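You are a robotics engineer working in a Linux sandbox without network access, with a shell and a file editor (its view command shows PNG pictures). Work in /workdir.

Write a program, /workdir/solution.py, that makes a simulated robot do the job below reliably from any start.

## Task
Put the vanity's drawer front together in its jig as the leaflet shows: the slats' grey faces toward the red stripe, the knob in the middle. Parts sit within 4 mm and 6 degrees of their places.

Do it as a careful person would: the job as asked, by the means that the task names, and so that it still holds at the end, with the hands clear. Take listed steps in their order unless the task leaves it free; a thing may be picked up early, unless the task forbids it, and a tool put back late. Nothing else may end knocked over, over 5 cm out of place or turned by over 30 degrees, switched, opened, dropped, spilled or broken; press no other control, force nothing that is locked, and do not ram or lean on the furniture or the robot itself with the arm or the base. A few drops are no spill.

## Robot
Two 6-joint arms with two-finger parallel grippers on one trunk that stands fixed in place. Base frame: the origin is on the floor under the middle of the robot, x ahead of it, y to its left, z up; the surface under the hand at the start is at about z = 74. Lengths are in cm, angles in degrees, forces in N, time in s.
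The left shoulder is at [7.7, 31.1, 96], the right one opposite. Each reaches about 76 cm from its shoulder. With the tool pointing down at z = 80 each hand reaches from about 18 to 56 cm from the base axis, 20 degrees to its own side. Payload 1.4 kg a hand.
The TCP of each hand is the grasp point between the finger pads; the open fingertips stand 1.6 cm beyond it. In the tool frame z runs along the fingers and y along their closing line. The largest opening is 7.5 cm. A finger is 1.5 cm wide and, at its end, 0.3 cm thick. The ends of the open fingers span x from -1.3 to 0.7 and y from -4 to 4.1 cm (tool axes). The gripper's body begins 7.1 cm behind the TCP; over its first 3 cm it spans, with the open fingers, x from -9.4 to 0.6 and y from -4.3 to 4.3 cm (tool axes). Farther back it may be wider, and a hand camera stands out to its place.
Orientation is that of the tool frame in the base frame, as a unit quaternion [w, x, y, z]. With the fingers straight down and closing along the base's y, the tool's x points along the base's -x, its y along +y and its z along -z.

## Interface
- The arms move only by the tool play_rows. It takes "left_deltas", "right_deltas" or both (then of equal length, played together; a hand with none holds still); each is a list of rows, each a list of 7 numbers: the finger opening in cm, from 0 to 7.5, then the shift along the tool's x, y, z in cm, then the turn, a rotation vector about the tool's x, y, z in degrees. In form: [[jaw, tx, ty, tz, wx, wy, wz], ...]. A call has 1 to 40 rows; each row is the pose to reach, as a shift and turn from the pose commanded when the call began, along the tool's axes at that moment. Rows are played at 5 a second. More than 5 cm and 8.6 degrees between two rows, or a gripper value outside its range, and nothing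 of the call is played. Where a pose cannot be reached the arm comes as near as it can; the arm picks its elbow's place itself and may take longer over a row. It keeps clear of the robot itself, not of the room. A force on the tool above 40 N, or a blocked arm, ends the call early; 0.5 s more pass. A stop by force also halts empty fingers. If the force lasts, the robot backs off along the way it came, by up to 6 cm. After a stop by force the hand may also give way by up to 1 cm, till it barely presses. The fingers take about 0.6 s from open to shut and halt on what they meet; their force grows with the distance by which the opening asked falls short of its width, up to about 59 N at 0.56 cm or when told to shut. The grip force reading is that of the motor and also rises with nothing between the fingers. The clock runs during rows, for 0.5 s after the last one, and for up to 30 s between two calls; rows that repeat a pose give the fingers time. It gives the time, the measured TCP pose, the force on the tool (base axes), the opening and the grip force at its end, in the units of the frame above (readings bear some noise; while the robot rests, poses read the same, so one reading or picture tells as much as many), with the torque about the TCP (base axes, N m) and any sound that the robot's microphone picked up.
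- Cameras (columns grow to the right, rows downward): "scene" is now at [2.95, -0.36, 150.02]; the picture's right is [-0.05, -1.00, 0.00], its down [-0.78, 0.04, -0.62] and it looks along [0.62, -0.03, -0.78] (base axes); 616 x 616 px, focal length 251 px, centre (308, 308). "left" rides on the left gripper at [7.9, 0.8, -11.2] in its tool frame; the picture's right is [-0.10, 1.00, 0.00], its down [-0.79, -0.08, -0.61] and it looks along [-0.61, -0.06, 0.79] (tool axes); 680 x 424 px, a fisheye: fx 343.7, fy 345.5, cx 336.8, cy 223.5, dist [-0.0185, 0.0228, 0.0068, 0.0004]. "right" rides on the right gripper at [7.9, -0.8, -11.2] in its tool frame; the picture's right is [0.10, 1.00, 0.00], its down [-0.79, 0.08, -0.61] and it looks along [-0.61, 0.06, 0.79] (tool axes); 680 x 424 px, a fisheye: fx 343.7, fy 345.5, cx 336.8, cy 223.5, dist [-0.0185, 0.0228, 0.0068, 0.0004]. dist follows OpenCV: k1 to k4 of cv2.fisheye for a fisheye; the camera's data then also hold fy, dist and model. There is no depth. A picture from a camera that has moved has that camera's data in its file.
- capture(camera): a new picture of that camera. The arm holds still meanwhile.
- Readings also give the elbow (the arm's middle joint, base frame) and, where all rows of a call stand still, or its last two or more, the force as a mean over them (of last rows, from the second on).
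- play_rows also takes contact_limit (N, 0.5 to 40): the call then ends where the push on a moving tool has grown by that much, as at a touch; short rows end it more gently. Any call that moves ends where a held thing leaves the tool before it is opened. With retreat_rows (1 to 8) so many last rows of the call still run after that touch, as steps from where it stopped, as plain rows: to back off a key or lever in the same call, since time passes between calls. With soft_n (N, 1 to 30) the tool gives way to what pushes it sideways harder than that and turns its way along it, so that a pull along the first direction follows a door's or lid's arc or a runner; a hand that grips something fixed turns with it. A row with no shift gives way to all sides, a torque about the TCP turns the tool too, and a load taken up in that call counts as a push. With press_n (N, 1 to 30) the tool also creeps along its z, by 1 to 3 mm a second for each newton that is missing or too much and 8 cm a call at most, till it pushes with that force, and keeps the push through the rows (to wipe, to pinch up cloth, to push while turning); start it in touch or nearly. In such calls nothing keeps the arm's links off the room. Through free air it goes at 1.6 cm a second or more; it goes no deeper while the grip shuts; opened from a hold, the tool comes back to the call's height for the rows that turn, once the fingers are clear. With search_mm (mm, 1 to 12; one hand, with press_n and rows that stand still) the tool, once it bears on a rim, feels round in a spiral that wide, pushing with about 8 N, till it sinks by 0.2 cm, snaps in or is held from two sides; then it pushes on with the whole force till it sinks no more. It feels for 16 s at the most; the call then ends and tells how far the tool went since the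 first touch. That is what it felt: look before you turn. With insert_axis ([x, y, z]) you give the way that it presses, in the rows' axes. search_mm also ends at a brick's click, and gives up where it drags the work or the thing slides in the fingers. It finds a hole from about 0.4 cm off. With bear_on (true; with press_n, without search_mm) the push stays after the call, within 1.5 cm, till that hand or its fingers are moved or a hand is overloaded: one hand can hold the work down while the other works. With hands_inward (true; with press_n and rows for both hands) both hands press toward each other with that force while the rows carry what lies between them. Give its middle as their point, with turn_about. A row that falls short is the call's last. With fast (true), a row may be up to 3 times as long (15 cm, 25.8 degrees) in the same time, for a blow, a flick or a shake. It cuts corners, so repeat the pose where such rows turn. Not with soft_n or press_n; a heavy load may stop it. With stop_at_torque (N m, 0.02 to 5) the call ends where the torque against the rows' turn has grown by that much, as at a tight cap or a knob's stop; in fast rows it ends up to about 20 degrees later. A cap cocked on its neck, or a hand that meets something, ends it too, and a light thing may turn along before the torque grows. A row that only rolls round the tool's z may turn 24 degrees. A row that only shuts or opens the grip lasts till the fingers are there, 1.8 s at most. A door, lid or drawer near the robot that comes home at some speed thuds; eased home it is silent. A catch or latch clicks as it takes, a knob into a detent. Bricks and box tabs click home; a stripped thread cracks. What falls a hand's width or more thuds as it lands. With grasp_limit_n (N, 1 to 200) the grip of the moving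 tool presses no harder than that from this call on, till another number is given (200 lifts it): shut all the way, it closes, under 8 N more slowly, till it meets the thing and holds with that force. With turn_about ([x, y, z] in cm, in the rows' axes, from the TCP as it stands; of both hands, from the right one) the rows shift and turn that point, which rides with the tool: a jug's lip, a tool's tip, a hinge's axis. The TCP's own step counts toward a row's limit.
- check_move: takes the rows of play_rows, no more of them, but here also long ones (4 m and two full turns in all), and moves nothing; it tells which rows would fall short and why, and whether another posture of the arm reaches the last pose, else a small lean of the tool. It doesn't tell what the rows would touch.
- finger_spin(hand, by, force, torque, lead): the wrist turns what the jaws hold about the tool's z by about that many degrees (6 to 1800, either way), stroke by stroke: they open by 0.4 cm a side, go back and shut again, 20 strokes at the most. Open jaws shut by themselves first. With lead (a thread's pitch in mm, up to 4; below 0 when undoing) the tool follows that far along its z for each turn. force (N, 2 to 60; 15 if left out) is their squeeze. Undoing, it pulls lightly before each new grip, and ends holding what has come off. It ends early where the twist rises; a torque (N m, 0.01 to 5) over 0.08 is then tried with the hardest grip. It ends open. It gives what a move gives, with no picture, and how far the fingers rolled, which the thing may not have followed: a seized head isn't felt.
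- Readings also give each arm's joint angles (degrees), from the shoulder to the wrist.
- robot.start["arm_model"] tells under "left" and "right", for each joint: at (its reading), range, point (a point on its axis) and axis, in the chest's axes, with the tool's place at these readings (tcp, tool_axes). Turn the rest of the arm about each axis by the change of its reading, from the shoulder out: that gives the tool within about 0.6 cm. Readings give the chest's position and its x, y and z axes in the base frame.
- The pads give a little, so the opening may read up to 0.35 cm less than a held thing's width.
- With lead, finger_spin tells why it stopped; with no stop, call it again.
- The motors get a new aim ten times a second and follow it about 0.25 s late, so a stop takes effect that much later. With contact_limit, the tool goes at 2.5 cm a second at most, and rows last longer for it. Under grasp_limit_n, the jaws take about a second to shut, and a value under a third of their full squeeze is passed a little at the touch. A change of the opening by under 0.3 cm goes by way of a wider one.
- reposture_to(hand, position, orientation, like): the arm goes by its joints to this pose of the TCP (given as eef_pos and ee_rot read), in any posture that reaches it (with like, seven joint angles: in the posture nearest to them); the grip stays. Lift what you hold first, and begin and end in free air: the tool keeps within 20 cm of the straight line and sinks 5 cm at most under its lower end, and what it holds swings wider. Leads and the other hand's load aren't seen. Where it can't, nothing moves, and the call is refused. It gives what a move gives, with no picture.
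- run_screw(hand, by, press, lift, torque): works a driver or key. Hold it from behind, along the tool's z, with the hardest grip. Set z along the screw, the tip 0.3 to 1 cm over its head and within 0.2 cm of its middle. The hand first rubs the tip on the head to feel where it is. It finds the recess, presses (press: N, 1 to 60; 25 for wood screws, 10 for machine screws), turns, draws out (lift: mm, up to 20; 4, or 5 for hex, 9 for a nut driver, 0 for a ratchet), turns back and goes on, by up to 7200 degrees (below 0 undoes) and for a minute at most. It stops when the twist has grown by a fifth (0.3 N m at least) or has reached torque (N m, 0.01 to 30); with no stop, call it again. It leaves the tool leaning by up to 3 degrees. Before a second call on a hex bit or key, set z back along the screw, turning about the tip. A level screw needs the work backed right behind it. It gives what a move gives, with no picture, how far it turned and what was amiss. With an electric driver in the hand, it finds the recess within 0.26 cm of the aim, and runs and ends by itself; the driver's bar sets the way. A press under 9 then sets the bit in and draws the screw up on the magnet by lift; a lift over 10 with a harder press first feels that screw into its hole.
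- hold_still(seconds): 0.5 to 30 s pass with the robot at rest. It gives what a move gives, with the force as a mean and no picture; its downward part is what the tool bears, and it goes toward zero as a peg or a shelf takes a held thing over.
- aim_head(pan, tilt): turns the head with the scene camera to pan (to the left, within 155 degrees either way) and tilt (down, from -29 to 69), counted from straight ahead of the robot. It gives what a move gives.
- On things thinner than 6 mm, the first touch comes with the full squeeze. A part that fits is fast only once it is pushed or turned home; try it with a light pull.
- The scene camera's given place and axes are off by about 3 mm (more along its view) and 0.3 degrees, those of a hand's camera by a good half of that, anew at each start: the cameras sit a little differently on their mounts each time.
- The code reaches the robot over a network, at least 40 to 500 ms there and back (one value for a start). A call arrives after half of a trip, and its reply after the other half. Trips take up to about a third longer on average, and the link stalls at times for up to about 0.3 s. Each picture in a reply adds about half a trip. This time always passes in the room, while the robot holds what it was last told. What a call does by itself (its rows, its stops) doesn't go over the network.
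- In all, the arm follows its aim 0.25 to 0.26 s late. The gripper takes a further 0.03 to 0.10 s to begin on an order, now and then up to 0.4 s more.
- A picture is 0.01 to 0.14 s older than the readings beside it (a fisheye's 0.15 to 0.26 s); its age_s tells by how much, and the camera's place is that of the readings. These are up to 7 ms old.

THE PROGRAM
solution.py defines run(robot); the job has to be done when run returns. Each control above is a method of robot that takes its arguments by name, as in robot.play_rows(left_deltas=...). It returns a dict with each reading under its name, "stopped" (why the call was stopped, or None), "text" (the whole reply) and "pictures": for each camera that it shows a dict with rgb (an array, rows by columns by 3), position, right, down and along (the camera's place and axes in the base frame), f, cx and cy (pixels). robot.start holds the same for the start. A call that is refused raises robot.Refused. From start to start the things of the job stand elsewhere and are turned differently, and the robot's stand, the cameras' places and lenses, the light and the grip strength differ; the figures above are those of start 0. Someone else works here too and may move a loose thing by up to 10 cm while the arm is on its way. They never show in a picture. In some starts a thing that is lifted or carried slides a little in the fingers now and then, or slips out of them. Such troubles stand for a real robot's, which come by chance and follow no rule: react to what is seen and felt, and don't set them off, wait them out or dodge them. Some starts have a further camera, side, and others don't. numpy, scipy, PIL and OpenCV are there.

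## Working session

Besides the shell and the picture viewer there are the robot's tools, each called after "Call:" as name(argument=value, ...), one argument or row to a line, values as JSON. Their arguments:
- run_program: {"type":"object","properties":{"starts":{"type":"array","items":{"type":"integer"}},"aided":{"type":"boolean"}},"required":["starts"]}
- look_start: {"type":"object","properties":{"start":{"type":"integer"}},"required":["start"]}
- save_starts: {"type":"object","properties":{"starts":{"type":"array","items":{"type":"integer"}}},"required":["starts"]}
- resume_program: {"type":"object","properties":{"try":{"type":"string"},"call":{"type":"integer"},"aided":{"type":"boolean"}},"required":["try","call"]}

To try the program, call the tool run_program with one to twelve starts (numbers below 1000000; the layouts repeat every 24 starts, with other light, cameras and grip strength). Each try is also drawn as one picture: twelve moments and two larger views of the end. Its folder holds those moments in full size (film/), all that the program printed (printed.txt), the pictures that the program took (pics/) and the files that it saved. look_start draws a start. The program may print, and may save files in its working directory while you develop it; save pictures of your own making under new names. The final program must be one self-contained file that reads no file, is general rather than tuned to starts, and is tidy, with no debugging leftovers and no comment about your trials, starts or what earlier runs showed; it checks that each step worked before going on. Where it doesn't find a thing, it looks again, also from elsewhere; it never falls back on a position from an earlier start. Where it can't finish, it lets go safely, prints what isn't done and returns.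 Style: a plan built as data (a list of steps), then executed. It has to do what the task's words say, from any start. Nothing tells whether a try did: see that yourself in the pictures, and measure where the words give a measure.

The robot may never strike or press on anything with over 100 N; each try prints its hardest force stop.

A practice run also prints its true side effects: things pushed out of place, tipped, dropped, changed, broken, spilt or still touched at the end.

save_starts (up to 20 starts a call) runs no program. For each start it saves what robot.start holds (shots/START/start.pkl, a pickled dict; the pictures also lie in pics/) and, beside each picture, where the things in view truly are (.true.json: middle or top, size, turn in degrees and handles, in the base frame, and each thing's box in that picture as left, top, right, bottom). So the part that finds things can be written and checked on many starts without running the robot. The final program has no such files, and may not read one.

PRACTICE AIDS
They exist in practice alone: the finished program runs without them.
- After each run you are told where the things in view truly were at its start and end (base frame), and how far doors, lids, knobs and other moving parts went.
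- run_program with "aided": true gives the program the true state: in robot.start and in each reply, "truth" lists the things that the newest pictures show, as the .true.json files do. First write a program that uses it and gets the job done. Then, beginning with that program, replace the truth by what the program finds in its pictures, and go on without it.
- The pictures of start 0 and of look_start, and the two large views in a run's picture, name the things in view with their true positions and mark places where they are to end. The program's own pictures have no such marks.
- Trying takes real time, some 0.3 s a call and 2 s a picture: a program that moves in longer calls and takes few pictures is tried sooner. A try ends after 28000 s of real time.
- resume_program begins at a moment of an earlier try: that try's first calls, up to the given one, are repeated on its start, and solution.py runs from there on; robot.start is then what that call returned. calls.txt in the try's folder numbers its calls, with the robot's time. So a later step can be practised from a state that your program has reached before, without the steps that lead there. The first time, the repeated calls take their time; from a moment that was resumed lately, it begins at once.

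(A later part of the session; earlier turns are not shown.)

```bash
cd /workdir; cat dev/p1_geom.py dev/p1b_shapes.py dev/p2_view.py
```

```text
import itertools
from collections import namedtuple

import cv2
import numpy as np
from scipy.spatial import ConvexHull
from scipy.spatial.transform import Rotation

# ---------------------------------------------------------------- poses
# A pose is a 4 x 4 matrix. Lengths are in cm and angles in degrees. A twist is
# a shift and a rotation vector, both along the axes of the pose that it moves.


def rot(vector):
    return cv2.Rodrigues(np.radians(np.asarray(vector, float)))[0]


def rotvec(matrix):
    return Rotation.from_matrix(matrix[:3, :3]).as_rotvec(degrees=True)


def pose(shift=(0, 0, 0), turn=(0, 0, 0)):
    out = np.eye(4)
    out[:3, :3], out[:3, 3] = rot(turn), shift
    return out


def inv(a):
    out = np.eye(4)
    out[:3, :3], out[:3, 3] = a[:3, :3].T, -a[:3, :3].T @ a[:3, 3]
    return out


def twist(a):
    return np.r_[a[:3, 3], rotvec(a)]


def apply(a, points):
    return np.asarray(points, float) @ a[:3, :3].T + a[:3, 3]


def unit(v):
    return v / np.maximum(np.linalg.norm(v, axis=-1, keepdims=True), 1e-9)


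def heading_of(a):
    return np.degrees(np.arctan2(a[1, 0], a[0, 0]))


def tool_pose(point, heading=0.0, pitch=0.0):
    """Fingers down, the camera facing along heading, then leant forward by pitch."""
    return pose(point, (0, 0, heading)) @ pose(turn=(0, 180 - pitch, 0))


# ---------------------------------------------------------------- shapes
# Every thing has x across it (its front is at -x), y along it and z up.

TABLE, WOOD, RED, GREY, DARK, METAL, HAND = range(7)


class Shape:
    """Convex pieces, with their edges cut into short segments."""

    def __init__(self, pieces, step=1.3):
        self.corners = [np.asarray(points, float) for points, _ in pieces]
        planes, paints, ends, normals, self.first = [], [], [], [], []
        for points, (_, paint) in zip(self.corners, pieces):
            hull = ConvexHull(points).equations
            faces = hull[np.unique(hull.round(5) + 0.0, axis=0, return_index=True)[1]]
            self.first.append(len(planes))
            planes += list(faces)
            paints += [paint(face[:3]) if callable(paint) else paint for face in faces]
            on_face = np.abs(points @ faces[:, :3].T + faces[:, 3]) < 1e-4
            for i, j in itertools.combinations(range(len(points)), 2):
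                shared = np.flatnonzero(on_face[i] & on_face[j])
                length = np.linalg.norm(points[i] - points[j])
                if len(shared) == 2 and length > 0.38 and paints[-1] < METAL:
                    cuts = np.linspace(points[i], points[j], max(1, round(length / step)) + 1)
                    ends += list(zip(cuts[:-1], cuts[1:]))
                    normals += [faces[shared, :3]] * (len(cuts) - 1)
        self.planes, self.paints = np.array(planes), np.array(paints)
        self.ends, self.normals = np.reshape(ends, (-1, 2, 3)), np.reshape(normals, (-1, 2, 3))
        self.points = np.vstack(self.corners)
        self.low, self.high = self.points.min(0), self.points.max(0)

    def cast(self, origin, rays):
        """How far each ray runs before it meets the shape, and the face that it meets."""
        reach, face = np.full(len(rays), np.inf), np.zeros(len(rays), int)
        with np.errstate(divide="ignore", invalid="ignore"):
            slabs = (np.array([self.low, self.high])[:, None] - origin) / rays
            near = np.flatnonzero(slabs.min(0).max(1) <= slabs.max(0).min(1))
            slope = rays[near] @ self.planes[:, :3].T
            run = -(self.planes[:, :3] @ origin + self.planes[:, 3]) / slope
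        entering, leaving = np.where(slope < 0, run, -np.inf), np.where(slope >= 0, run, np.inf)
        for a, b in zip(self.first, self.first[1:] + [len(self.planes)]):
            enter = entering[:, a:b].max(1)
            hit = (enter < leaving[:, a:b].min(1)) & (enter > 0) & (enter < reach[near])
            reach[near[hit]] = enter[hit]
            face[near[hit]] = a + entering[hit, a:b].argmax(1)
        return reach, face


def box(xs, ys, zs):
    return np.array(list(itertools.product(xs, ys, zs)), float)


def bevelled(thickness, width, height, bevel):
    half = np.array([thickness, width, height]) / 2
    return np.vstack([box(*[(-h, h) for h in half - bevel * (1 - axis)]) for axis in np.eye(3)])


def rings(*sections):
    """Points of a round piece about the x axis; each section is (x, radius)."""
    angles = np.arange(10) * np.pi / 5
    return np.array([(x, radius * np.cos(a), radius * np.sin(a)) for x, radius in sections for a in angles])


HEIGHT, SLAT_WIDTH, RAIL_HEIGHT = 9.8, 3.2, 4.5
STRIP_FLOOR, RAIL_TOP, GROOVE_FLOOR = 1.2, 5.93, 4.03


def jig_pieces():
    """The jig with the bottom rail in it: base, stripe, groove floor, cleats, walls, ends, webs and tabs."""
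    base, top = 1.43, RAIL_TOP
    pieces = [(box((-4, 4.05), (-12.5, 12.5), (0, base)), WOOD),
              (box((-3.78, -2.93), (-11, 11), (base, base + 0.02)), RED),
              (box((-0.42, 0.42), (-11.46, 11.46), (base, GROOVE_FLOOR)), DARK)]
    for s in (-1, 1):
        pieces += [(box((s * 1.04, s * 2.87), (-11, 11), (base, 3.19)), WOOD),
                   (box((s * 0.42, s * 1.02), (-11.9, 11.9), (base, top)), lambda n, s=s: DARK if n[0] * s < -0.9 else GREY),
                   (box((-0.42, 0.42), (s * 11.46, s * 11.9), (base, top)), lambda n, s=s: DARK if n[1] * s < -0.9 else GREY),
                   (box((-0.42, 0.42), (s * 8.12, s * 8.57), (base, top)), lambda n: GREY if n[2] > 0.5 else DARK),
                   (box((-1.2, 1.2), (s * 12.5, s * 15), (0, 0.3)), METAL)]
    return pieces


def finger_pieces(side):
    """A finger with some margin, from its inner face outward; it only serves to tell what is hidden."""
    sections = [(1.6, -0.7, 0.9, 0.35), (-1.75, -3.9, 1.05, 0.8), (-3.5, -5.7, 1.1, 1.5), (-7.3, -5.7, 1.2, 2.7)]
    slices = [box((near, far), (-0.08 * side, thick * side), (z,)) for z, near, far, thick in sections]
    return [(np.vstack(pair), HAND) for pair in zip(slices, slices[1:])]


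BOARD = (bevelled(0.8, SLAT_WIDTH, HEIGHT, 0.16), lambda n: WOOD if n[0] > 0.9 else GREY)
SHAPES = {
    "jig": Shape(jig_pieces()),
    "strip": Shape([(box((-3.5, 3.5), (-12.5, 12.5), (0, STRIP_FLOOR)), WOOD)]
                   + [(box((s * 0.45, s * 2.0), (-12.5, 12.5), (STRIP_FLOOR, 2.6)), WOOD) for s in (-1, 1)]),
    "slat": Shape([BOARD]),
    "knob slat": Shape([BOARD, (rings((-0.4, 1.0), (-1.9, 0.7)), METAL),
                        (rings((-1.8, 0.9), (-2.1, 1.55), (-2.6, 1.6), (-3.25, 0.8)), METAL)]),
    "stile": Shape([(box((-1, 1), (-1.9, 1.9), (-3, 3)), GREY), (bevelled(0.84, 2.86, HEIGHT, 0.16), WOOD)]),
    "top rail": Shape([(box((-1, 1), (-11.9, 11.9), (-RAIL_HEIGHT / 2, RAIL_HEIGHT / 2)), GREY)]),
}
FINGERS = {side: Shape(finger_pieces(side)) for side in (-1, 1)}
PALM = Shape([(box((-9.4, 1.2), (-6, 6), (-10.5, -6.6)), HAND)])


# ---------------------------------------------------------------- pictures

TABLE_Z = 74.0
# log(R/G), log(B/G) of each material and their spread, with the table's green as the reference
TINTS = {TABLE: (-0.19, -0.13, 0.05), WOOD: (0.22, -0.42, 0.085), RED: (0.85, -0.25, 0.2), GREY: (0.04, -0.07, 0.05)}


class Thing:
    """A pose relative to a parent, with a shape if it can be seen."""

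    def __init__(self, shape=None, local=np.eye(4), parent=None, name=""):
        self.shape, self.local, self.parent, self.name = shape, local.copy(), parent, name

    @property
    def world(self):
        return self.local if self.parent is None else self.parent.world @ self.local

    def lineage(self):
        return [self] + (self.parent.lineage() if self.parent else [])

    def distance(self, point):
        """From a point of the base frame to the box round this thing."""
        local = apply(inv(self.world), point)
        return np.linalg.norm(local - np.clip(local, self.shape.low, self.shape.high))

    def attach(self, parent):
        self.local, self.parent = self.world if parent is None else inv(parent.world) @ self.world, parent


def camera_pose(picture):
    out = pose(picture["position"])
    axes = np.array([picture["right"], picture["down"], picture["along"]], float).T
    out[:3, :3] = Rotation.from_matrix(axes).as_matrix()
    return out


class View:
    """A picture, its lens, and for each pixel how likely each material is."""

    def __init__(self, picture, camera=None, blinds=()):
        self.camera, self.blinds = camera or Thing(local=camera_pose(picture)), list(blinds)
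        self.focal = np.array([picture["f"], picture.get("fy", picture["f"])])
        self.centre = np.array([picture["cx"], picture["cy"]]) - 0.5
        self.dist = picture.get("dist")
        self.rgb = np.asarray(picture["rgb"], np.float32)
        self.size = np.array(self.rgb.shape[1::-1])
        logs = np.log(cv2.GaussianBlur(self.rgb, (0, 0), 0.7) + 4)
        tint = logs[..., [0, 2]] - logs[..., [1]]
        green = (tint[..., 0] < -0.09) & (tint[..., 1] < -0.02) & (logs[..., 1] > 3.4)
        self.table_level = np.median(logs[green, 1]) if green.sum() > 2000 else 4.1
        if green.sum() > 2000:
            tint -= np.clip(np.median(tint[green], axis=0) - TINTS[TABLE][:2], -0.12, 0.12).astype(np.float32)
        self.level = logs[..., 1] - self.table_level
        odds = np.zeros(self.rgb.shape[:2] + (5,), np.float32)
        for paint, (red, blue, spread) in TINTS.items():
            odds[..., paint] = (1 + ((tint - np.float32([red, blue])) ** 2).sum(2) / spread ** 2 / 4) ** -3
        odds /= odds.sum(2, keepdims=True) + 1e-4
        odds[..., GREY] *= np.clip((self.level + 0.35) / 0.3, 0.1, 1)
        odds[..., DARK] = np.clip((0.35 - self.level) / 0.4, 0.05, 1)
        self.odds = odds

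    def bend(self, angle):
        return angle * (1 + sum(k * angle ** (2 * i + 2) for i, k in enumerate(self.dist)))

    def pixels(self, points):
        """Where points of the base frame show in the picture."""
        local = apply(inv(self.camera.world), points)
        if self.dist is None:
            return local[..., :2] / np.maximum(local[..., 2:], 0.1) * self.focal + self.centre
        off_axis = np.linalg.norm(local[..., :2], axis=-1, keepdims=True) + 1e-9
        angle = np.minimum(np.arctan2(off_axis, local[..., 2:]), 1.5)
        return local[..., :2] / off_axis * self.bend(angle) * self.focal + self.centre

    def rays(self, pixels):
        flat = (np.asarray(pixels, float) - self.centre) / self.focal
        local = np.c_[flat, np.ones(len(flat))]
        if self.dist is not None:
            radius = np.linalg.norm(flat, axis=1) + 1e-9
            angle = np.interp(radius, self.bend(np.linspace(0, 1.5, 300)), np.linspace(0, 1.5, 300))
            local = np.c_[flat * (np.sin(angle) / radius)[:, None], np.cos(angle)]
        return unit(local) @ self.camera.world[:3, :3].T

    def inside(self, pixels, margin=3):
        return ((pixels > margin) & (pixels < self.size - 1 - margin)).all(-1)

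    def cast(self, pixels, things):
        """What the model puts at these pixels: distance, material, normal and index of the thing."""
        origin, rays = self.camera.world[:3, 3], self.rays(pixels)
        reach = np.where(rays[:, 2] < -0.01, (TABLE_Z - origin[2]) / np.minimum(rays[:, 2], -0.01), 1e4) + 1.0
        paint, normal, owner = np.full(len(rays), TABLE), np.tile([0, 0, 1.0], (len(rays), 1)), np.full(len(rays), -1)
        for index, thing in enumerate(list(things) + self.blinds):
            at = thing.world
            run, face = thing.shape.cast(apply(inv(at), origin), rays @ at[:3, :3])
            hit = run < reach
            reach[hit], paint[hit], owner[hit] = run[hit], thing.shape.paints[face[hit]], index
            normal[hit] = thing.shape.planes[face[hit], :3] @ at[:3, :3].T
        return reach, paint, normal, owner


def sample(image, pixels):
    flat = pixels.reshape(len(pixels), -1, 2).astype(np.float32)
    layers = [cv2.remap(np.ascontiguousarray(image[..., i:i + 4]), flat, None, cv2.INTER_LINEAR,
                        borderMode=cv2.BORDER_REPLICATE).reshape(*pixels.shape[:-1], -1)
              for i in range(0, image.shape[2], 4)]
    return np.concatenate(layers, axis=-1)


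# ---------------------------------------------------------------- fitting shapes to pictures


class Edges:
    """The edge segments that a view should show, and the steps in colour found near each."""

    PEAKS = 4

    def __init__(self, view, things, fitted, radius):
        self.view, origin = view, view.camera.world[:3, 3]
        ends, owner, source = [], [], []
        for index, thing in enumerate(things):
            if thing in fitted:
                shape = thing.shape
                facing = np.einsum("nkd,nd->nk", shape.normals, apply(inv(thing.world), origin) - shape.ends[:, 0]) > 0
                sharp = np.einsum("nd,nd->n", shape.normals[:, 0], shape.normals[:, 1]) < 0.5
                shown = np.flatnonzero((facing.sum(1) == 1) | (facing.all(1) & sharp))
                ends.append(apply(thing.world, shape.ends[shown]))
                owner += [index] * len(shown)
                source += list(shown)
        ends, owner, source = np.vstack(ends), np.array(owner, int), np.array(source, int)
        tips, points = view.pixels(ends), ends.mean(1)
        middle, span = view.pixels(points), tips[:, 1] - tips[:, 0]
        normal = unit(span[:, ::-1] * (1, -1))
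        keep = view.inside(middle, 5) & (np.linalg.norm(span, axis=1) > 1.2)
        points, owner, source, middle, span, normal = (a[keep] for a in (points, owner, source, middle, span, normal))

        offsets = (-4, -1, 1, 4)
        reach, paint, facet, _ = (a.reshape(len(offsets), len(points), *a.shape[1:]) for a in view.cast(
            np.vstack([middle + k * normal for k in offsets]), things))
        own = np.linalg.norm(points - origin, axis=1)
        slack = 0.25 + 4 * own / view.focal[0]
        keep = (reach[1:3].max(0) > own - 0.5 * slack) & (np.abs(reach[1:3] - own).min(0) < 1.5 * slack)
        keep &= (reach[1:3].min(0) > own - 3 * slack) & (paint.max(0) < METAL)
        same, apart = paint[1] == paint[2], np.abs(reach[1] - reach[2]) > 2 * slack
        keep &= ~same | apart | ((facet[1] * facet[2]).sum(1) < 0.75)
        self.points, self.owner, self.source = points[keep], owner[keep], source[keep]
        self.middle, self.normal, self.paint = middle[keep], normal[keep], paint[1:3, keep]
        self.trust = np.where(same[keep], 0.15, np.where((self.paint == DARK).any(0), 0.4, 1.0))
        self.trust *= np.minimum(1, np.linalg.norm(span[keep], axis=1) / 8)
        self.shift, self.strength = np.zeros((2, len(self.points), self.PEAKS))
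        if len(self.points):
            self._search(span[keep], radius)

    def _search(self, span, radius):
        steps = np.arange(-radius - 3, radius + 3.1, 0.5)
        grid = (self.middle[:, None, None] + steps[None, :, None, None] * self.normal[:, None, None]
                + np.linspace(-0.4, 0.4, 6)[None, None, :, None] * span[:, None, None])
        colour, odds = sample(self.view.rgb, grid).mean(2), sample(self.view.odds, grid).mean(2)
        rows = np.arange(len(grid))
        change = colour[:, 8:-4] - colour[:, 4:-8]
        light = change.mean(2)
        step = np.sqrt(light ** 2 + 3 * ((change - light[..., None]) ** 2).sum(2)) / (colour[:, 6:-6].mean(2) + 30)
        match = 1.0
        for side, (near, far) in enumerate(((slice(2, -10), slice(-12)), (slice(10, -2), slice(12, None)))):
            paint, other = self.paint[side], self.paint[1 - side]
            there = np.maximum(odds[rows, near, paint], odds[rows, far, paint])
            backdrop = 0.35 - 0.15 * odds[rows, far, other]
            match = match * np.maximum(0.04 + there, np.where(paint == TABLE, 1, 0)[:, None] * backdrop)
        left, here, right = step[:, :-2], step[:, 1:-1], step[:, 2:]
        score = np.where((here >= left) & (here > right), (match * step ** 2 / (step ** 2 + 0.09 ** 2))[:, 1:-1], 0)
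        exact = steps[7:-7] + 0.25 * (left - right) / np.minimum(left - 2 * here + right, -1e-9)
        best = np.argsort(-score, axis=1)[:, :self.PEAKS]
        self.strength = np.take_along_axis(score, best, 1)
        self.shift = np.where(self.strength > 0, np.take_along_axis(exact, best, 1), 0)

    def slopes(self, things, free):
        """Pixels that each segment moves across itself for each component of each free twist."""
        nudge = 0.02 * np.eye(3)
        across = np.stack([((self.view.pixels(self.points + d) - self.middle) * self.normal).sum(1) for d in nudge], 1)
        across /= 0.02
        out = []
        for thing in free:
            carried = np.array([thing in other.lineage() for other in things], float)[self.owner]
            sign = carried - (thing in self.view.camera.lineage())
            local = across @ thing.world[:3, :3] * sign[:, None]
            out += [local, np.radians(np.cross(apply(inv(thing.world), self.points), local))]
        return np.hstack(out)

    def support(self, index):
        """The share of a thing's edges that the picture bears out, and how much edge there is to judge by."""
        mine = self.owner == index
        found = ((np.abs(self.shift) < 1.6) & (self.strength > 0.1)).any(1)
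        return (self.trust * found)[mine].sum() / max(self.trust[mine].sum(), 1e-6), self.trust[mine].sum()


def fit(views, things, free, fitted=None, radii=(8, 4, 3), priors=None):
    """Moves the free things, each within its spread (six numbers), till their edges lie on those of the views."""
    fitted = things if fitted is None else fitted
    priors = {thing: (priors or {}).get(thing, thing.local.copy()) for thing in free}
    spread = np.concatenate([np.maximum(s, 1e-4) for s in free.values()])
    dice = np.random.default_rng(0)
    for radius in radii:
        edges = [Edges(view, things, fitted, radius) for view in views]
        slopes = np.vstack([e.slopes(things, free) for e in edges]) * spread
        shift, strength, trust = (np.concatenate([getattr(e, key) for e in edges]) for key in ("shift", "strength", "trust"))
        drift = np.concatenate([twist(inv(priors[thing]) @ thing.local) for thing in free]) / spread

        def weigh(moves, blur):
            return strength * np.exp(-0.5 * ((shift - (moves @ slopes.T)[..., None]) / blur) ** 2)

        def merit(moves, blur):
            return (trust * np.log(0.05 + weigh(moves, blur).sum(-1))).sum(-1) - 0.5 * ((moves + drift) ** 2).sum(-1)

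        def settle(move, blurs):
            for blur in blurs:
                share = weigh(move, blur)
                share /= 0.05 + share.sum(1, keepdims=True)
                weight = trust / blur ** 2
                normal = slopes.T @ (slopes * (weight * share.sum(1))[:, None]) + np.eye(len(spread))
                move = np.linalg.solve(normal, slopes.T @ (weight * (share * shift).sum(1)) - drift)
            return move

        moves = [settle(np.zeros(len(spread)), np.geomspace(radius / 2, 0.8, 8))]
        if radius > 4:
            moves.append(settle(np.zeros(len(spread)), (1.5, 1.2, 1, 0.8, 0.8)))
            narrow = np.linalg.cholesky(np.linalg.inv(
                slopes.T @ slopes / max(len(slopes), 1) * len(spread) / (0.6 * radius) ** 2 + np.eye(len(spread))))
            trials = dice.standard_normal((300, len(spread))) @ narrow.T
            moves += [settle(move, (2.5, 2, 1.6, 1.2, 1, 0.8)) for move in trials[np.argsort(-merit(trials, 2.5))[:10]]]
        move = moves[int(np.argmax(merit(np.array(moves), 0.9)))]
        for thing, step in zip(free, (move * spread).reshape(-1, 6)):
            thing.local = thing.local @ pose(step[:3], step[3:])
    edges = [Edges(view, things, fitted, 3) for view in views]
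    support = {}
    for index, thing in enumerate(things):
        share, amount = np.array([e.support(index) for e in edges]).T
        support[thing] = float(share @ amount / (amount.sum() + 1.0))
    return support
```

```bash
cd /workdir; cat dev/p3_find.py dev/p4_arm.py
```

```text
# ---------------------------------------------------------------- finding things


def marks(*rows):
    """Points that show a material, or with a weight below 0 don't: each row is (material, weight, xs, ys, zs)."""
    groups = [(box(xs, ys, zs), paint, weight) for paint, weight, xs, ys, zs in rows]
    return (np.vstack([g[0] for g in groups]), np.concatenate([[g[1]] * len(g[0]) for g in groups]),
            np.concatenate([[g[2] / len(g[0])] * len(g[0]) for g in groups]) / sum(abs(g[2]) for g in groups))


ALONG = np.linspace(-1, 1, 9)
MARKS = {
    "jig": marks((RED, 3, [-3.35], 10 * ALONG, [1.45]), (GREY, 1, [-1], 11 * ALONG, [4.8]),
                 (WOOD, 1, [-2], 10 * ALONG, [3.2]), (TABLE, 1, [-6], 11 * ALONG, [0])),
    "strip": marks((WOOD, 3, [-2.9], 11.7 * ALONG, [1.2]), (WOOD, 3, [-1.3], 11.7 * ALONG, [2.6]),
                   (TABLE, 2, [-5], 11 * ALONG, [0]), (TABLE, 1, [-2.5], [-14.2, 14.2], [0.6])),
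    "top rail": marks((GREY, 3, [0.2], 11 * ALONG, [2.25]), (GREY, 3, [-1], 11 * ALONG, [0]),
                      (TABLE, 2, [-2.4], 11 * ALONG, [-2.25]), (TABLE, 2, [2.4], 11 * ALONG, [2.25]),
                      (TABLE, 1, [0], [-14, 14], [1])),
    "slat": marks((GREY, 3, [-0.4], [-1.2, 0, 1.2], [1.6, 3, 4.3]), (GREY, 1, [-0.4], [-1.25, 1.25], [-2, -0.5]),
                  (GREY, -2, [0], [-2.6, 2.6], [-2, 0, 2, 4])),
    "stile": marks((GREY, 3, [-1], [-1.5, 0, 1.5], [-1.8, 0.5, 2.4]), (WOOD, 2, [-0.4], [-1, 0, 1], [3.7, 4.4]),
                   (GREY, -2, [0], [-3.1, 3.1], [-2, 0, 2])),
}
REST_HEIGHT = {"jig": 0, "strip": 0, "top rail": RAIL_HEIGHT / 2}
ON_TABLE = np.array([1, 1, 0, 0, 0, 4.0])


def likeness(view, template, places):
    """How well each of these poses (n x 4 x 4) puts the marks on their materials, from 0 to 1."""
    points, paints, weights = template
    pixels = view.pixels(np.einsum("nij,kj->nki", places[:, :3, :3], points) + places[:, None, :3, 3])
    column, row = np.moveaxis(np.clip(pixels.round().astype(int), 0, view.size - 1), -1, 0)
    odds = view.odds[row, column, paints]
    odds = np.where(view.inside(pixels, 0), np.where(weights < 0, 1 - odds, odds), 0.3)
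    return np.exp(np.log(0.1 + 0.9 * odds) @ np.abs(weights))


def spread_over(centre, xs, ys, headings):
    turns = np.array([pose(turn=(0, 0, h)) for h in headings])
    places = np.repeat(turns[None], len(xs) * len(ys), 0)
    places[..., :3, 3] = box(xs, ys, [0])[:, None]
    return centre @ places.reshape(-1, 4, 4)


def search_table(view, kind, count=1, avoid=()):
    """The best places for this kind of thing anywhere on the table, with their likeness."""
    template = MARKS[kind]
    cells = box(np.arange(18, 74, 0.7), np.arange(-62, 62, 1.5), [TABLE_Z + REST_HEIGHT[kind]])
    key = (template[0][4:5], template[1][4:5], np.ones(1))
    places = np.array([pose(turn=(0, 0, h)) for h in range(-85, 90, 5)])
    seeds = np.repeat(np.eye(4)[None], len(cells), 0)
    seeds[:, :3, 3] = cells
    places = np.concatenate([seeds[likeness(view, key, seeds @ turn) > 0.3] @ turn for turn in places])
    score, found, taken = likeness(view, template, places), [], list(avoid)
    for _ in range(count):
        for other in taken:
            score[(np.abs(apply(inv(other), places[:, :3, 3])[:, :2]) < (5, 16)).all(1)] = 0
        if not score.any():
            break
        near = spread_over(places[score.argmax()], 0.7 * ALONG, 1.6 * ALONG, 4 * ALONG)
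        fine = likeness(view, template, near)
        found.append((near[fine.argmax()], fine.max()))
        taken.append(found[-1][0])
    return found


def search_near(view, thing):
    """Moves a thing on the table to where it best fits the view, if that is clearly better; returns its likeness."""
    template, place = MARKS[thing.name], thing.world
    before = likeness(view, template, place[None])[0]
    for xs, ys, headings in ((np.arange(-12, 12.1, 0.6), np.arange(-12, 12.1, 1.5), np.arange(-24, 25, 4)),
                             (0.6 * ALONG, 1.6 * ALONG, 3 * ALONG)):
        places = spread_over(place, xs, ys, headings)
        score = likeness(view, template, places)
        place = places[score.argmax()]
    if score.max() > before + 0.03:
        thing.local = place
    return max(before, score.max())


def search_strip(view, strip):
    """The parts that seem to stand in a strip."""
    places = spread_over(pose((0, 0, STRIP_FLOOR + HEIGHT / 2)), [0], np.arange(-11.6, 11.7, 0.1), [0])
    kinds, parts = ("slat", "stile"), []
    score = np.array([likeness(view, MARKS[kind], strip.world @ places) for kind in kinds])
    score = cv2.blur(score, (5, 1))
    while score.max() > 0.5:
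        kind, index = np.unravel_index(score.argmax(), score.shape)
        part = Thing(SHAPES[kinds[kind]], places[index], strip, kinds[kind])
        if part.name == "slat" and roughness(view, part) > 0.12:
            part.name, part.shape = "knob slat", SHAPES["knob slat"]
        parts.append(part)
        score[:, max(index - 30, 0):index + 31] = 0
    return parts


def roughness(view, slat):
    """How uneven the brightness is round the middle of a slat's face; a shiny knob makes it very uneven."""
    points = box([-0.4], np.linspace(-0.9, 0.9, 12), np.linspace(-1.6, 1.2, 16))
    level = sample(view.level[..., None], view.pixels(apply(slat.world, points))[None])[0, :, 0]
    return np.std(level - points @ np.linalg.lstsq(points, level, rcond=None)[0])


# ---------------------------------------------------------------- arms

FULLY_OPEN = 7.5


class Trouble(Exception):
    """A step did not go as it should; the text says what was seen or felt."""


class Chain:
    """The six joints of an arm."""

    USED = [0, 1, 3, 4, 5, 6]

    def __init__(self, model, chest):
        self.zero, limits = np.array(model["at"])[self.USED], np.array(model["range"])[self.USED]
        self.low, self.high = limits[:, 0] + (6, 6, 24, 6, 6, 6), limits[:, 1] - 6
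        self.points = apply(chest, np.array(model["point"])[self.USED])
        self.axes = unit(np.array(model["axis"])[self.USED] @ chest[:3, :3].T)
        self.home = chest @ pose(model["tcp"], rotvec(np.transpose(model["tool_axes"])))

    def forward(self, joints):
        """The tool's pose, and its twist in base axes for one degree of each joint."""
        carried, points, axes = np.eye(4), [], []
        for point, axis, angle in zip(self.points, self.axes, joints - self.zero):
            points.append(apply(carried, point))
            axes.append(carried[:3, :3] @ axis)
            turn = rot(axis * angle)
            carried = carried @ np.block([[turn, (point - turn @ point)[:, None]], [0, 0, 0, 1]])
        tool = carried @ self.home
        return tool, np.c_[np.radians(np.cross(axes, tool[:3, 3] - points)), axes].T

    def solve(self, goal, joints, slack=0.0):
        """Joint angles near the given ones that put the tool at the goal, or None."""
        scale = np.array([1, 1, 1, 0.35, 0.35, 0.35])
        for _ in range(40):
            tool, slopes = self.forward(joints)
            error = np.r_[goal[:3, 3] - tool[:3, 3], rotvec(goal[:3, :3] @ tool[:3, :3].T)] * scale
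            if np.linalg.norm(error) < 0.003:
                return joints
            slopes = slopes * scale[:, None]
            step = np.linalg.solve(slopes.T @ slopes + 2e-4 * np.eye(6), slopes.T @ error)
            joints = np.clip(joints + step * min(1, 20 / np.abs(step).max()), self.low - slack, self.high + slack)
        return None


class Arm:
    """Moves a hand to true poses, allowing for the offsets of its joint readings and for their sag and friction."""

    FADING = np.array([1, -0.88, 0.76, -0.64, 0.52, -0.41, 0.31, -0.22, 0.14, -0.07, 0, 0])
    SHAKE = np.array([0.36, 0.68, -0.65, 0.68, 0.58, 0.5])

    def __init__(self, robot, side):
        self.robot, self.side, self.reply = robot, side, robot.start
        chest = pose(robot.start["chest position"], rotvec(np.transpose(robot.start["chest axes"])))
        self.chain = Chain(robot.start["arm_model"][side], chest)
        self.command, self.opening = self.read_pose(), FULLY_OPEN
        self.offsets, self.sag = np.zeros(6), np.zeros(6)
        self.tool, self.held, self.travel = Thing(local=self.command), None, np.inf
        self.camera = Thing(local=inv(self.command) @ camera_pose(robot.start["pictures"][side]), parent=self.tool)
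        self.update(robot.start)
        self.aim = self.joints

    def read(self, name):
        return self.reply[f"{self.side}_{name}"]

    def read_pose(self):
        return pose(self.read("eef_pos"), Rotation.from_quat(np.roll(self.read("ee_rot"), -1)).as_rotvec(degrees=True))

    def update(self, reply):
        self.reply = reply
        rough = np.array(self.read("joint angles"))[Chain.USED]
        exact = self.chain.solve(self.read_pose(), rough, slack=30)
        self.joints = (rough if exact is None else exact) + self.offsets
        before, self.tool.local = self.tool.local, self.chain.forward(self.joints)[0]
        self.travel += np.abs(twist(inv(before) @ self.tool.local) * (1, 1, 1, 0.3, 0.3, 0.3)).sum()

    def play(self, path, **options):
        """Plays rows of true joint angles; returns why the call was stopped, if it was."""
        for first in range(0, len(path), 40):
            part = path[first:first + 40]
            poses = [self.chain.forward(joints - self.offsets + self.sag)[0] for joints in part]
            rows = [[float(self.opening), *map(float, twist(inv(self.command) @ p))] for p in poses]
            self.update(self.robot.play_rows(**{f"{self.side}_deltas": rows}, **options))
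            self.command, self.aim = poses[-1], part[-1]
            if self.reply["stopped"]:
                self.aim = self.joints
                self.command = self.chain.forward(self.joints - self.offsets + self.sag)[0]
                return self.reply["stopped"]
        return None

    def route(self, goals, speed):
        """Joint rows along straight lines through the goals, or by the joints where a line is out of reach."""
        path, joints = [], self.aim
        for goal in goals:
            start, end = self.chain.forward(joints)[0], self.chain.solve(goal, joints)
            if end is None:
                raise Trouble(f"the {self.side} arm does not reach {goal[:3, 3].round()}")
            way = twist(inv(start) @ goal)
            count = int(max(np.linalg.norm(way[:3]) / speed, np.linalg.norm(way[3:]) / (1.6 * speed))) + 1
            shares = np.arange(1, count + 1) / count
            shares = 0.6 * shares + 0.2 * (1 - np.cos(np.pi * shares))
            line = [joints]
            for share in shares:
                line.append(self.chain.solve(start @ pose(way[:3] * share, way[3:] * share), line[-1], slack=3))
                if line[-1] is None:
                    line = list(np.linspace(joints, end, 2 * count + 1))
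                    break
            path, joints = path + line[1:], line[-1]
        return path

    def reaches(self, *goals):
        return all(self.chain.solve(goal, self.aim) is not None for goal in goals)

    def within_reach(self, goal, back):
        """The goal, drawn back in this direction as far as the arm needs it."""
        for length in range(0, 16):
            if self.reaches(pose(np.multiply(back, length)) @ goal):
                break
        return pose(np.multiply(back, length)) @ goal

    def go(self, *goals, speed=3.2, settle=False):
        """A move through free air. To settle, a fading shake frees the joints of their friction."""
        path = self.route(goals, speed)
        stopped = self.play(path + list(path[-1] + np.outer(self.FADING if settle else [0], self.SHAKE)))
        if stopped:
            raise Trouble(f"the {self.side} arm was stopped: {stopped}")
        if settle:
            lag = self.aim - self.joints
            self.sag += lag * (0.3 if np.abs(lag).max() < 0.7 else 0.8)

    def ease(self, *goals, speed=0.3, sway=(0, 0, 0), linger=0):
        """A slow move that may touch things. The joints tremble to stay free, and the hand may sway."""
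        path = self.route(goals, speed)
        path += [path[-1]] * linger
        swing = np.linalg.solve(self.chain.forward(path[-1])[1], np.r_[sway, 0, 0, 0])
        path = [joints + 1.1 * (-1) ** (len(path) - row) * self.SHAKE + swing * np.sin(row * np.pi / 3)
                for row, joints in enumerate(path)] + list(path[-1] + np.outer([0.85, -0.6, 0.4, -0.2, 0], self.SHAKE))
        stopped = self.play(path)
        if stopped:
            raise Trouble(f"the {self.side} arm was stopped: {stopped}")

    def grip(self, opening):
        self.opening = opening
        self.play([self.aim] * 3)

    def blinds(self):
        half = max(self.read("width"), 0) / 2
        fingers = [Thing(shape, pose((0, side * half, 0)), self.tool) for side, shape in FINGERS.items()]
        return fingers + [Thing(PALM, parent=self.tool)]

    def view(self):
        return View(self.robot.capture(camera=self.side)["pictures"][self.side], self.camera, self.blinds())

    def doubt(self):
        """How far the hand may be from where it is believed to be; this grows with the way since the last look."""
        return np.repeat([0.05, 0.12], 3) * (1 + min(self.travel, 50) / 10)

    def learn(self):
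        """Takes the tool's pose, as a picture has corrected it, into the offsets of the joints."""
        joints = self.chain.solve(self.tool.local, self.joints, slack=30)
        if joints is not None:
            change = joints - self.joints
            self.offsets, self.aim, self.joints, self.travel = self.offsets + change, self.aim + change, joints, 0.0

    def centre_camera(self, point):
        """This point of the held part lies midway between the fingers, which tells how the camera sits on the hand."""
        shift = pose((0, 0.7 * np.clip(apply(self.held.local, point)[1], -0.4, 0.4), 0))
        self.camera.local, self.held.local = inv(shift) @ self.camera.local, inv(shift) @ self.held.local
        self.tool.local = self.tool.local @ shift
        self.learn()
```

```bash
cd /workdir; cat dev/p5_job.py; cat dev/x_log.py dev/build.py dev/load.py
```

```text
# ---------------------------------------------------------------- the job

# How a part is held: the grasp point on it, the hand's heading and its choice of pitches, the width
# between the fingers, and what the part can do in them (spreads of a twist, in the part's axes).
Grip = namedtuple("Grip", "point heading pitches width play")
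EDGE_PITCHES = (27, 30, 24, 33, 21, 36, 39, 42, 45, 48, 52)
GRIPS = {
    "stile": Grip((0, 0, 2.2), 0, EDGE_PITCHES, 3.8, (0.15, 0.15, 0.15, 0.5, 1.2, 0.5)),
    "slat": Grip((0, 0, 4.1), 0, EDGE_PITCHES, 3.2, (0.15, 0.15, 0.15, 0.5, 1.5, 0.8)),
    "knob slat": Grip((-2.55, 0, 0.1), 0, (45, 48, 52, 42), 3.0, (0.15, 0.15, 0.15, 2.0, 2.0, 2.0)),
    "top rail": Grip((0, 0, 1.0), 90, (24, 18, 30), 2.0, (0.1, 0.3, 0.15, 1.0, 0.5, 0.4)),
}
CAMERA_BODY = (8.6, 0, -12.1)
SIDES = {"left": 1, "right": -1}
UP = np.array([0, 0, 1.0])
SEAT = GROOVE_FLOOR + HEIGHT / 2
DEPTH = RAIL_TOP - GROOVE_FLOOR
CAP = GROOVE_FLOOR + HEIGHT - DEPTH + RAIL_HEIGHT / 2
CARRY_Z = TABLE_Z + GROOVE_FLOOR + HEIGHT + 1.5
IN_SLOT = np.array([0.03, 0.4, 0.03, 0.5, 1.5, 0.5])
IN_GROOVE = np.array([0.03, 0.25, 0.2, 2.5, 1.5, 0.5])
SEEN = 0.5


def shifted(place, by):
    return pose(by) @ place


class Job:
    def __init__(self, robot):
        self.robot = robot
        self.arms = {side: Arm(robot, side) for side in SIDES}
        self.jig, self.rail, self.watcher = None, None, None
        self.strips, self.loose, self.placed = {}, [], []

    def things(self):
        held = [arm.held for arm in self.arms.values()]
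        known = [self.jig, self.rail, *self.strips.values(), *self.loose, *self.placed, *held]
        return list(dict.fromkeys(thing for thing in known if thing))

    # ------------------------------------------------------------ looking

    def rest(self, arm):
        goal = tool_pose((29, 42 * SIDES[arm.side], 99), 0, 20)
        if arm.tool.world[1, 3] * SIDES[arm.side] < 39 or arm.tool.world[0, 3] > 34:
            self.rise(arm, goal)

    def rise(self, arm, goal, **options):
        """Goes to a goal over everything that stands on the table."""
        start = arm.chain.forward(arm.aim)[0]
        hang = 2.0
        if arm.held:
            hang = arm.tool.world[2, 3] - apply(arm.held.world, arm.held.shape.points)[:, 2].min()
        over = [arm.within_reach(shifted(p, UP * (CARRY_Z + hang - p[2, 3])), (-1, 0, 0))
                for p in (start, goal) if p[2, 3] < CARRY_Z + hang - 0.5]
        arm.go(*over, goal, **options)

    def survey(self):
        """Finds the jig, the strips and the top rail with the head's camera."""
        for arm in self.arms.values():
            self.rest(arm)
        for head in (None, (0, 55), (20, 55), (-20, 55)):
            if head:
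                self.robot.aim_head(pan=head[0], tilt=head[1])
            view = View(self.robot.capture(camera="scene")["pictures"]["scene"])

            def find(kind, count, avoid):
                found = [Thing(SHAPES[kind], place, name=kind)
                         for place, score in search_table(view, kind, count, avoid) if score > 0.7]
                return [thing for thing in found if fit([view], [thing], {thing: ON_TABLE}, radii=(5, 3))[thing] > SEEN]

            self.jig = self.jig or next(iter(find("jig", 1, [])), None)
            if self.jig:
                strips = sorted(find("strip", 2, [self.jig.world]), key=lambda strip: -strip.world[1, 3])
                rails = find("top rail", 1, [self.jig.world])
                if len(strips) == 2 and rails:
                    self.strips, self.rail, self.loose = dict(zip(SIDES, strips)), rails[0], []
                    return
        raise Trouble("the jig, the two strips and the top rail were not all found")

    def look(self, arms, anchor, free=None, fitted=(), view=None, wide=False):
        """Fits the hands' poses and the free things to their pictures; the fit counts if the anchor is borne out."""
        if isinstance(arms, Arm):
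            arms, view = [arms], [view or arms.view()]
        free = {**{arm.tool: arm.doubt() for arm in arms}, **(free or {})}
        before = {thing: thing.local for thing in free}
        fitted = [anchor, *fitted] + [thing for thing in free if thing.shape]
        radii = (24, 10, 4) if wide else (12, 6, 3) if max(arm.travel for arm in arms) > 12 else (7, 4, 3)
        support = fit(view, self.things(), free, fitted, radii)
        if support[anchor] > SEEN:
            for arm in arms:
                arm.learn()
        else:
            for thing, local in before.items():
                thing.local = local
        return support

    def jig_vantage(self, arm, y):
        return arm.within_reach(self.jig.world @ tool_pose((-7.5, y, 22), 0, 22), (-1, 0, 0))

    def calibrate(self, arm):
        """The first look at the jig tells how far the hand truly is from where its joints read."""
        for y in (5, 0, 9):
            self.rise(arm, self.jig_vantage(arm, y * SIDES[arm.side]))
            view, before = arm.view(), arm.tool.local
            eye, steps = arm.camera.world, np.arange(-9, 9.1, 1.0)
            turns = np.array([eye @ pose(turn=turn) @ inv(eye) for turn in box(steps, steps, steps[::2])])
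            arm.tool.local = inv(turns[likeness(view, MARKS["jig"], turns @ self.jig.world).argmax()]) @ before
            if self.look(arm, self.jig, {arm.tool: [0.7] * 3 + [2] * 3}, view=view, wide=True)[self.jig] > 0.65:
                return
            arm.tool.local = before
        raise Trouble(f"the {arm.side} hand's camera did not find the jig")

    def inspect_strip(self, arm):
        """Looks at the strip on this arm's side and lists the parts in it."""
        strip = self.strips[arm.side]
        for y in (0, -1.5, 1.5):
            start = strip.world
            self.rise(arm, arm.within_reach(start @ tool_pose((-7, y, 17), 0, 33), -start[:3, 0]))
            view = arm.view()
            self.loose = [part for part in self.loose if part.parent is not strip]
            if search_near(view, strip) < 0.55:
                continue
            self.look(arm, strip, {strip: ON_TABLE}, view=view)
            parts = search_strip(view, strip)
            self.loose += parts
            support = self.look(arm, strip, {strip: ON_TABLE, **dict.fromkeys(parts, IN_SLOT)}, view=view)
            self.loose = [part for part in self.loose if part not in parts or support[part] > SEEN]
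            if support[strip] > SEEN and np.linalg.norm((strip.world - start)[:2, 3]) < 4:
                return [part for part in parts if part in self.loose]
        raise Trouble(f"the {arm.side} strip was not found where it had been")

    # ------------------------------------------------------------ picking

    def choose_grip(self, arm, part, goal):
        """The hand's pose in the part's axes that reaches both the part and the goal, with the camera in the clear."""
        grip, options = GRIPS[part.name], []
        for pitch in grip.pitches:
            hold = tool_pose(grip.point, grip.heading, pitch)
            if arm.reaches(part.world @ hold, shifted(part.world @ hold, 4 * UP), goal @ hold):
                camera = apply(part.world @ hold, CAMERA_BODY)
                room = min(thing.distance(camera) for thing in self.things() if thing is not part)
                options.append((min(room, 3.8), hold))
        return max(options, key=lambda option: option[0])[1] if options else None

    def pick(self, arm, kind, goal):
        parts = [part for part in self.inspect_strip(arm) if part.name == kind]
        if not parts:
            raise Trouble(f"no {kind} stands in the {arm.side} strip")
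        part = min(parts, key=lambda part: np.linalg.norm((part.world - goal)[:2, 3]))
        strip, hold = part.parent, self.choose_grip(arm, part, goal)
        if hold is None:
            raise Trouble(f"the {arm.side} arm cannot reach the {kind}")
        arm.opening = GRIPS[kind].width + 2.2
        arm.go(part.world @ pose((-3.5, 0, 8.5 - hold[2, 3])) @ hold, settle=True)
        free = {strip: ON_TABLE * 0.3, part: IN_SLOT * (1, 0.3, 1, 1, 1, 1)}
        if self.look(arm, part, free, [other for other in self.loose if other.parent is strip])[part] < SEEN:
            raise Trouble(f"the {kind} is no longer where it was seen")
        grasp = part.world @ hold
        arm.go(shifted(grasp, 3.8 * UP), grasp, speed=1.5, settle=True)
        self.close_on(arm, part)
        arm.ease(shifted(arm.tool.world, 3 * UP), speed=0.6)

    def pick_rail(self, arm, goal):
        rail = self.rail
        for _ in range(3):
            if self.choose_grip(arm, rail, goal) is None:
                rail.local = rail.local @ pose(turn=(0, 0, 180))
            start, hold = rail.world, self.choose_grip(arm, rail, goal)
            if hold is None:
                raise Trouble("the arm cannot reach the top rail")
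            arm.opening = 5.0
            self.rise(arm, arm.within_reach(start @ pose((0, -3, 12)) @ hold, -UP), settle=True)
            view = arm.view()
            if search_near(view, rail) < 0.55 or self.look(arm, rail, {rail: ON_TABLE}, view=view)[rail] < SEEN:
                break
            if np.linalg.norm((rail.world - start)[:2, 3]) < 2.5 and arm.reaches(rail.world @ hold):
                arm.go(shifted(rail.world @ hold, 4 * UP), rail.world @ hold, speed=1.8, settle=True)
                self.close_on(arm, rail)
                arm.ease(shifted(arm.tool.world, 2 * UP), speed=0.6)
                return
        raise Trouble("the top rail was not found where it had been")

    def close_on(self, arm, part):
        arm.grip(0)
        width = GRIPS[part.name].width
        if abs(arm.read("width") - width + 0.1) > 0.45:
            found = arm.read("width")
            arm.grip(width + 2)
            raise Trouble(f"the fingers closed to {found} cm, not on the {part.name}")
        part.attach(arm.tool)
        part.local[1, 3] -= apply(part.local, GRIPS[part.name].point)[1]
        arm.held = part
        self.loose = [other for other in self.loose if other is not part]

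    # ------------------------------------------------------------ placing

    def hand_for(self, arm, place):
        """The hand's pose that brings the held part to this place in the jig's axes."""
        return self.jig.world @ place @ inv(arm.held.local)

    def in_jig(self, part):
        return inv(self.jig.world) @ part.world

    def watch_held(self, arm, scale=1.0):
        """Measures the held part against the jig, with the other hand's camera too if that is watching."""
        part, arms = arm.held, [arm] + [self.watcher] * (self.watcher is not None)
        views = [each.view() for each in arms]
        for view in views:
            view.blinds = [blind for each in arms for blind in each.blinds()]
        before, play = part.local, np.array(GRIPS[part.name].play)
        support = self.look(arms, self.jig, {part: play * scale}, self.placed, views)
        if support[part] < 0.65:
            part.local = before
            support = self.look(arms, self.jig, {part: play * 6}, self.placed, views, wide=True)
        if min(support[part], support[self.jig]) < 0.4:
            raise Trouble(f"the held {part.name} could not be measured against the jig")

    def line_up(self, arm, place):
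        for _ in range(4):
            arm.go(self.hand_for(arm, place), speed=1.5, settle=True)
            self.watch_held(arm, 0.6)
            error = twist(inv(place) @ self.in_jig(arm.held))
            if np.abs(error / (0.25, 0.2, 0.4, 1.2, 1.2, 1.2)).max() < 1:
                return
        raise Trouble(f"the {arm.held.name} could not be lined up")

    def enter(self, arm, place, depth, sway):
        """Brings the held part over its place and feels it in past the rim, which it meets this far above the place."""
        def at(height):
            return self.hand_for(arm, shifted(place, (depth + height) * UP))

        for _ in range(3):
            self.line_up(arm, shifted(place, (depth + 0.7) * UP))
            arm.ease(at(0.4), at(-1.0), speed=0.2, sway=self.jig.world[:3, :3] @ sway)
            for wider in (1.5, 2.5, None):
                if self.in_jig(arm.held)[2, 3] < place[2, 3] + depth - 0.55:
                    return
                if wider:
                    arm.ease(at(-0.9), sway=self.jig.world[:3, :3] @ sway * wider, linger=11)
            arm.ease(at(0.7), speed=0.5)
        raise Trouble(f"the {arm.held.name} did not go in")

    def seat(self, arm, home, push=0.5):
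        arm.ease(self.hand_for(arm, shifted(home, -push * UP)), linger=2)

    def approach(self, arm, step, place):
        self.rise(arm, self.jig_vantage(arm, step.y))
        self.watch_held(arm)
        arm.centre_camera(GRIPS[step.part].point)
        arm.go(self.hand_for(arm, shifted(place, (-2.5, 0, 2))))

    def put_stile(self, arm, step):
        self.approach(arm, step, above(step))
        self.enter(arm, home_of(step), DEPTH, (0.12, 0.06, 0))
        self.seat(arm, home_of(step))
        self.release(arm, step, 1.5)
        arm.ease(arm.tool.world @ pose((0, 0, -3.5)), speed=0.8)

    def put_slat(self, arm, step):
        """The slat leans, so that a finger has room while its foot is slid up to its neighbour; let go, it stands up."""
        home, outward = home_of(step), np.sign(step.y)
        beside = shifted(home, (0, -0.5 * outward, 0))
        self.approach(arm, step, shifted(above(step), (0, -0.5 * outward, 0)))
        self.enter(arm, beside, DEPTH, (0.12, 0, 0))
        arm.ease(self.hand_for(arm, shifted(beside, 0.2 * UP)), self.hand_for(arm, shifted(home, (0, 0.3 * outward, 0.15))))
        self.seat(arm, home, 0.3)
        self.release(arm, step, 0.5)
        arm.ease(shifted(arm.tool.world, 3.2 * (self.jig.world @ home)[:3, 2]), speed=0.6)

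    def put_knob_slat(self, arm, step):
        home = home_of(step)
        self.approach(arm, step, above(step))
        self.enter(arm, home, HEIGHT, (0, 0.12, 0))
        arm.ease(self.hand_for(arm, shifted(home, (DEPTH + 0.7) * UP)), speed=0.5)
        self.enter(arm, home, DEPTH, (0.12, 0, 0))
        self.seat(arm, home)
        self.release(arm, step, 1.5)
        arm.ease(arm.tool.world @ pose((0, 0, -3.5)), speed=0.8)

    def put_rail(self, arm, step):
        home, here = home_of(step), arm.tool.world
        goal = self.hand_for(arm, shifted(above(step), (-1, -2, 1.5)))
        if abs(twist(inv(arm.held.world) @ self.jig.world)[5]) > 90:
            lifted = shifted(here, (goal[2, 3] - here[2, 3]) * UP)
            arm.go(lifted, tool_pose(lifted[:3, 3], 0, 20))
        self.rise(arm, goal)
        self.watcher = next(other for other in self.arms.values() if other is not arm)
        self.rise(self.watcher, self.jig.world @ tool_pose((-12, 6, 20), -10, 36), settle=True)
        self.watch_held(arm)
        self.enter(arm, home, DEPTH, (0.2, 0.05, 0))
        self.seat(arm, home, 0.8)
        self.release(arm, step, 2.0)
        arm.ease(shifted(arm.tool.world, 4 * UP), speed=0.8)
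        self.watcher = None
        self.rest(arm)

    def release(self, arm, step, gap):
        part, arm.held = arm.held, None
        part.parent, part.local = self.jig, place_of(step)
        self.placed.append(part)
        arm.grip(GRIPS[part.name].width + gap)

    def check(self, arm, y):
        arm.opening = FULLY_OPEN
        self.rise(arm, arm.within_reach(self.jig.world @ tool_pose((-9, y / 2, 20), 0, 32), (-1, 0, 0)))
        return self.look(arm, self.jig, dict.fromkeys(self.placed, IN_GROOVE))

    def do(self, step):
        arm = self.arms[step.hand]
        for other in self.arms.values():
            if other is not arm:
                self.rest(other)
        if arm.travel == np.inf:
            self.calibrate(arm)
        goal = self.jig.world @ above(step)
        if step.part == "top rail":
            self.pick_rail(arm, goal)
        else:
            self.pick(arm, step.part, goal)
        step.put(self, arm, step)
        self.check(self.arms["left"] if step.part == "top rail" else arm, step.y)


def place_of(step):
    return pose((0, step.y, CAP if step.part == "top rail" else SEAT))


def home_of(step):
    """Where the part is let go: at its place, a plain slat leaning on its inner foot toward the middle."""
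    if step.part != "slat":
        return place_of(step)
    foot = pose((0, -np.sign(step.y) * SLAT_WIDTH / 2, -HEIGHT / 2))
    return place_of(step) @ foot @ pose(turn=(7 * np.sign(step.y), 0, 0)) @ inv(foot)


def above(step):
    return shifted(home_of(step), (1.2 + (HEIGHT if step.part == "knob slat" else DEPTH)) * UP)


Step = namedtuple("Step", "part hand y put")
PLAN = [
    Step("stile", "left", 10.01, Job.put_stile),
    Step("stile", "right", -10.01, Job.put_stile),
    Step("slat", "right", -6.5, Job.put_slat),
    Step("slat", "left", 6.5, Job.put_slat),
    Step("slat", "left", 3.27, Job.put_slat),
    Step("slat", "right", -3.27, Job.put_slat),
    Step("knob slat", "left", 0.0, Job.put_knob_slat),
    Step("top rail", "right", 0.0, Job.put_rail),
]


def run(robot):
    job = Job(robot)
    try:
        job.survey()
        for step in PLAN:
            job.do(step)
        for arm in job.arms.values():
            job.rest(arm)
    except Trouble as trouble:
        print("Not done:", trouble)


# ---- development hooks
import pickle, time, sys, traceback
np.set_printoptions(precision=2,suppress=True,linewidth=220)
_LOG=open('log.txt','w',buffering=1);_N=[0];_JOB=[None];_T0=time.time()
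def _log(*a): print(*a,file=_LOG)
def _overlay(view,things,fitted,scale=1.5,gain=1.3):
    im=cv2.resize(np.clip(view.rgb*gain,0,255).astype(np.uint8),None,fx=scale,fy=scale,interpolation=cv2.INTER_CUBIC)
    e=Edges(view,things,fitted or things,3)
    ok=((np.abs(e.shift)<1.6)&(e.strength>.1)).any(1)
    for m,n,o in zip(e.middle,e.normal,ok):
        t=np.array([-n[1],n[0]])*(2.0 if view.dist is not None else 1)
        a=((m-t+.5)*scale-.5)*16;b=((m+t+.5)*scale-.5)*16
        cv2.line(im,tuple(int(x) for x in a),tuple(int(x) for x in b),(0,255,255) if o else (255,0,255),1,cv2.LINE_AA,4)
    if view.dist is not None: im=im[::-1,::-1]
    return np.ascontiguousarray(im[...,::-1])
_fit=fit
def fit(views,things,free,fitted=None,radii=(8,4,3),priors=None):
    before={t:t.local.copy() for t in free}
    s=_fit(views,things,free,fitted,radii,priors)
    _N[0]+=1;job=_JOB[0]
    _log(f'  fit#{_N[0]} r{radii[0]}',' '.join(f'{t.name}:{v:.2f}' for t,v in s.items() if fitted is None or t in fitted))
    for t in free:
        extra=''
        if t.shape and job and job.jig and t is not job.jig and (t.parent is job.jig or t.parent in [a.tool for a in job.arms.values()]): extra=f' in jig {twist(job.in_jig(t))}'
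        elif t.shape: extra=f' at {twist(t.world)}'
        _log('     ',t.name or 'tool',twist(inv(before[t])@t.local),extra)
    for k,v in enumerate(views):
        if v.dist is not None: cv2.imwrite(f'fit_{_N[0]:03d}{"abc"[k]}.jpg',_overlay(v,things,fitted),[1,88])
    return s
_play=Arm.play
_CALLS=[0]
def _play2(self,path,**o):
    r=_play(self,path,**o);job=_JOB[0]
    want=self.chain.forward(path[-1])[0]
    held=f' held {twist(job.in_jig(self.held))}' if self.held else ''
    _log(f' {self.side} {sys._getframe(1).f_code.co_name}<{sys._getframe(2).f_code.co_name} n{len(path)} t{self.reply["t"]} at {self.tool.world[:3,3]} err {self.tool.world[:3,3]-want[:3,3]} F{self.read("wrist_force")} w{self.read("width")}{held}',r or '')
    if r or 'short' in self.reply['text'] or 'sound' in self.reply['text']: _log('   TEXT',[l for l in self.reply['text'].splitlines() if not l.startswith(('left_','right_','chest','head','t:'))])
    return r
Arm.play=_play2
_view=Arm.view
def _view2(self):
    cap=self.robot.capture
    class R:
        def capture(s,**k):
            r=cap(**k)
            tr=r.get('truth')
            if tr:
                tr=tr if isinstance(tr,list) else tr.get('things',tr)
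                _log('   truth',' | '.join(f"{t['name'].split()[0][:2]}{t['name'].split()[-1][:3]} {t['centre']} y{t['yaw']+90:.0f} t{t['tilt']}" for t in tr if 'centre' in t and t['name']!='leaflet' and (t['centre'][2]>80.5 or t['tilt']>4)))
            return r
    robot,self.robot=self.robot,R()
    try: return _view(self)
    finally: self.robot=robot
Arm.view=_view2
def _wrap(name):
    f=getattr(Job,name)
    def g(self,*a,**k):
        _JOB[0]=self
        _log(f'== {name}',[x[:3] if isinstance(x,tuple) else x for x in a if isinstance(x,(str,tuple,float))],f'{time.time()-_T0:.0f}s')
        try: return f(self,*a,**k)
        except Trouble as t: _log('!! TROUBLE in',name,t);raise
    setattr(Job,name,g)
for _n in ('survey','calibrate','do','pick','pick_rail','release','check','enter','cap','recover','mend'):
    if hasattr(Job,_n): _wrap(_n)
_rough=roughness
def roughness(view,slat):
    r=_rough(view,slat);_log('   rough',round(float(r),3),round(slat.local[1,3],1));return r
import glob,sys
parts=sorted(glob.glob('dev/p[0-9]*.py'))
extra=sys.argv[1:]
src=''.join(open(f).read() for f in parts+extra)
open('solution.py','w').write(src)
compile(src,'solution.py','exec')
print(parts+extra,len(src.splitlines()))
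import glob,pickle,json,time,sys
for f in sorted(glob.glob('/workdir/dev/p[0-9]*.py')): exec(compile(open(f).read(),f,'exec'))
exec(open('/workdir/dev/dbg.py').read().replace("'knob'","'knob slat'").replace("'rail'","'top rail'"))
```

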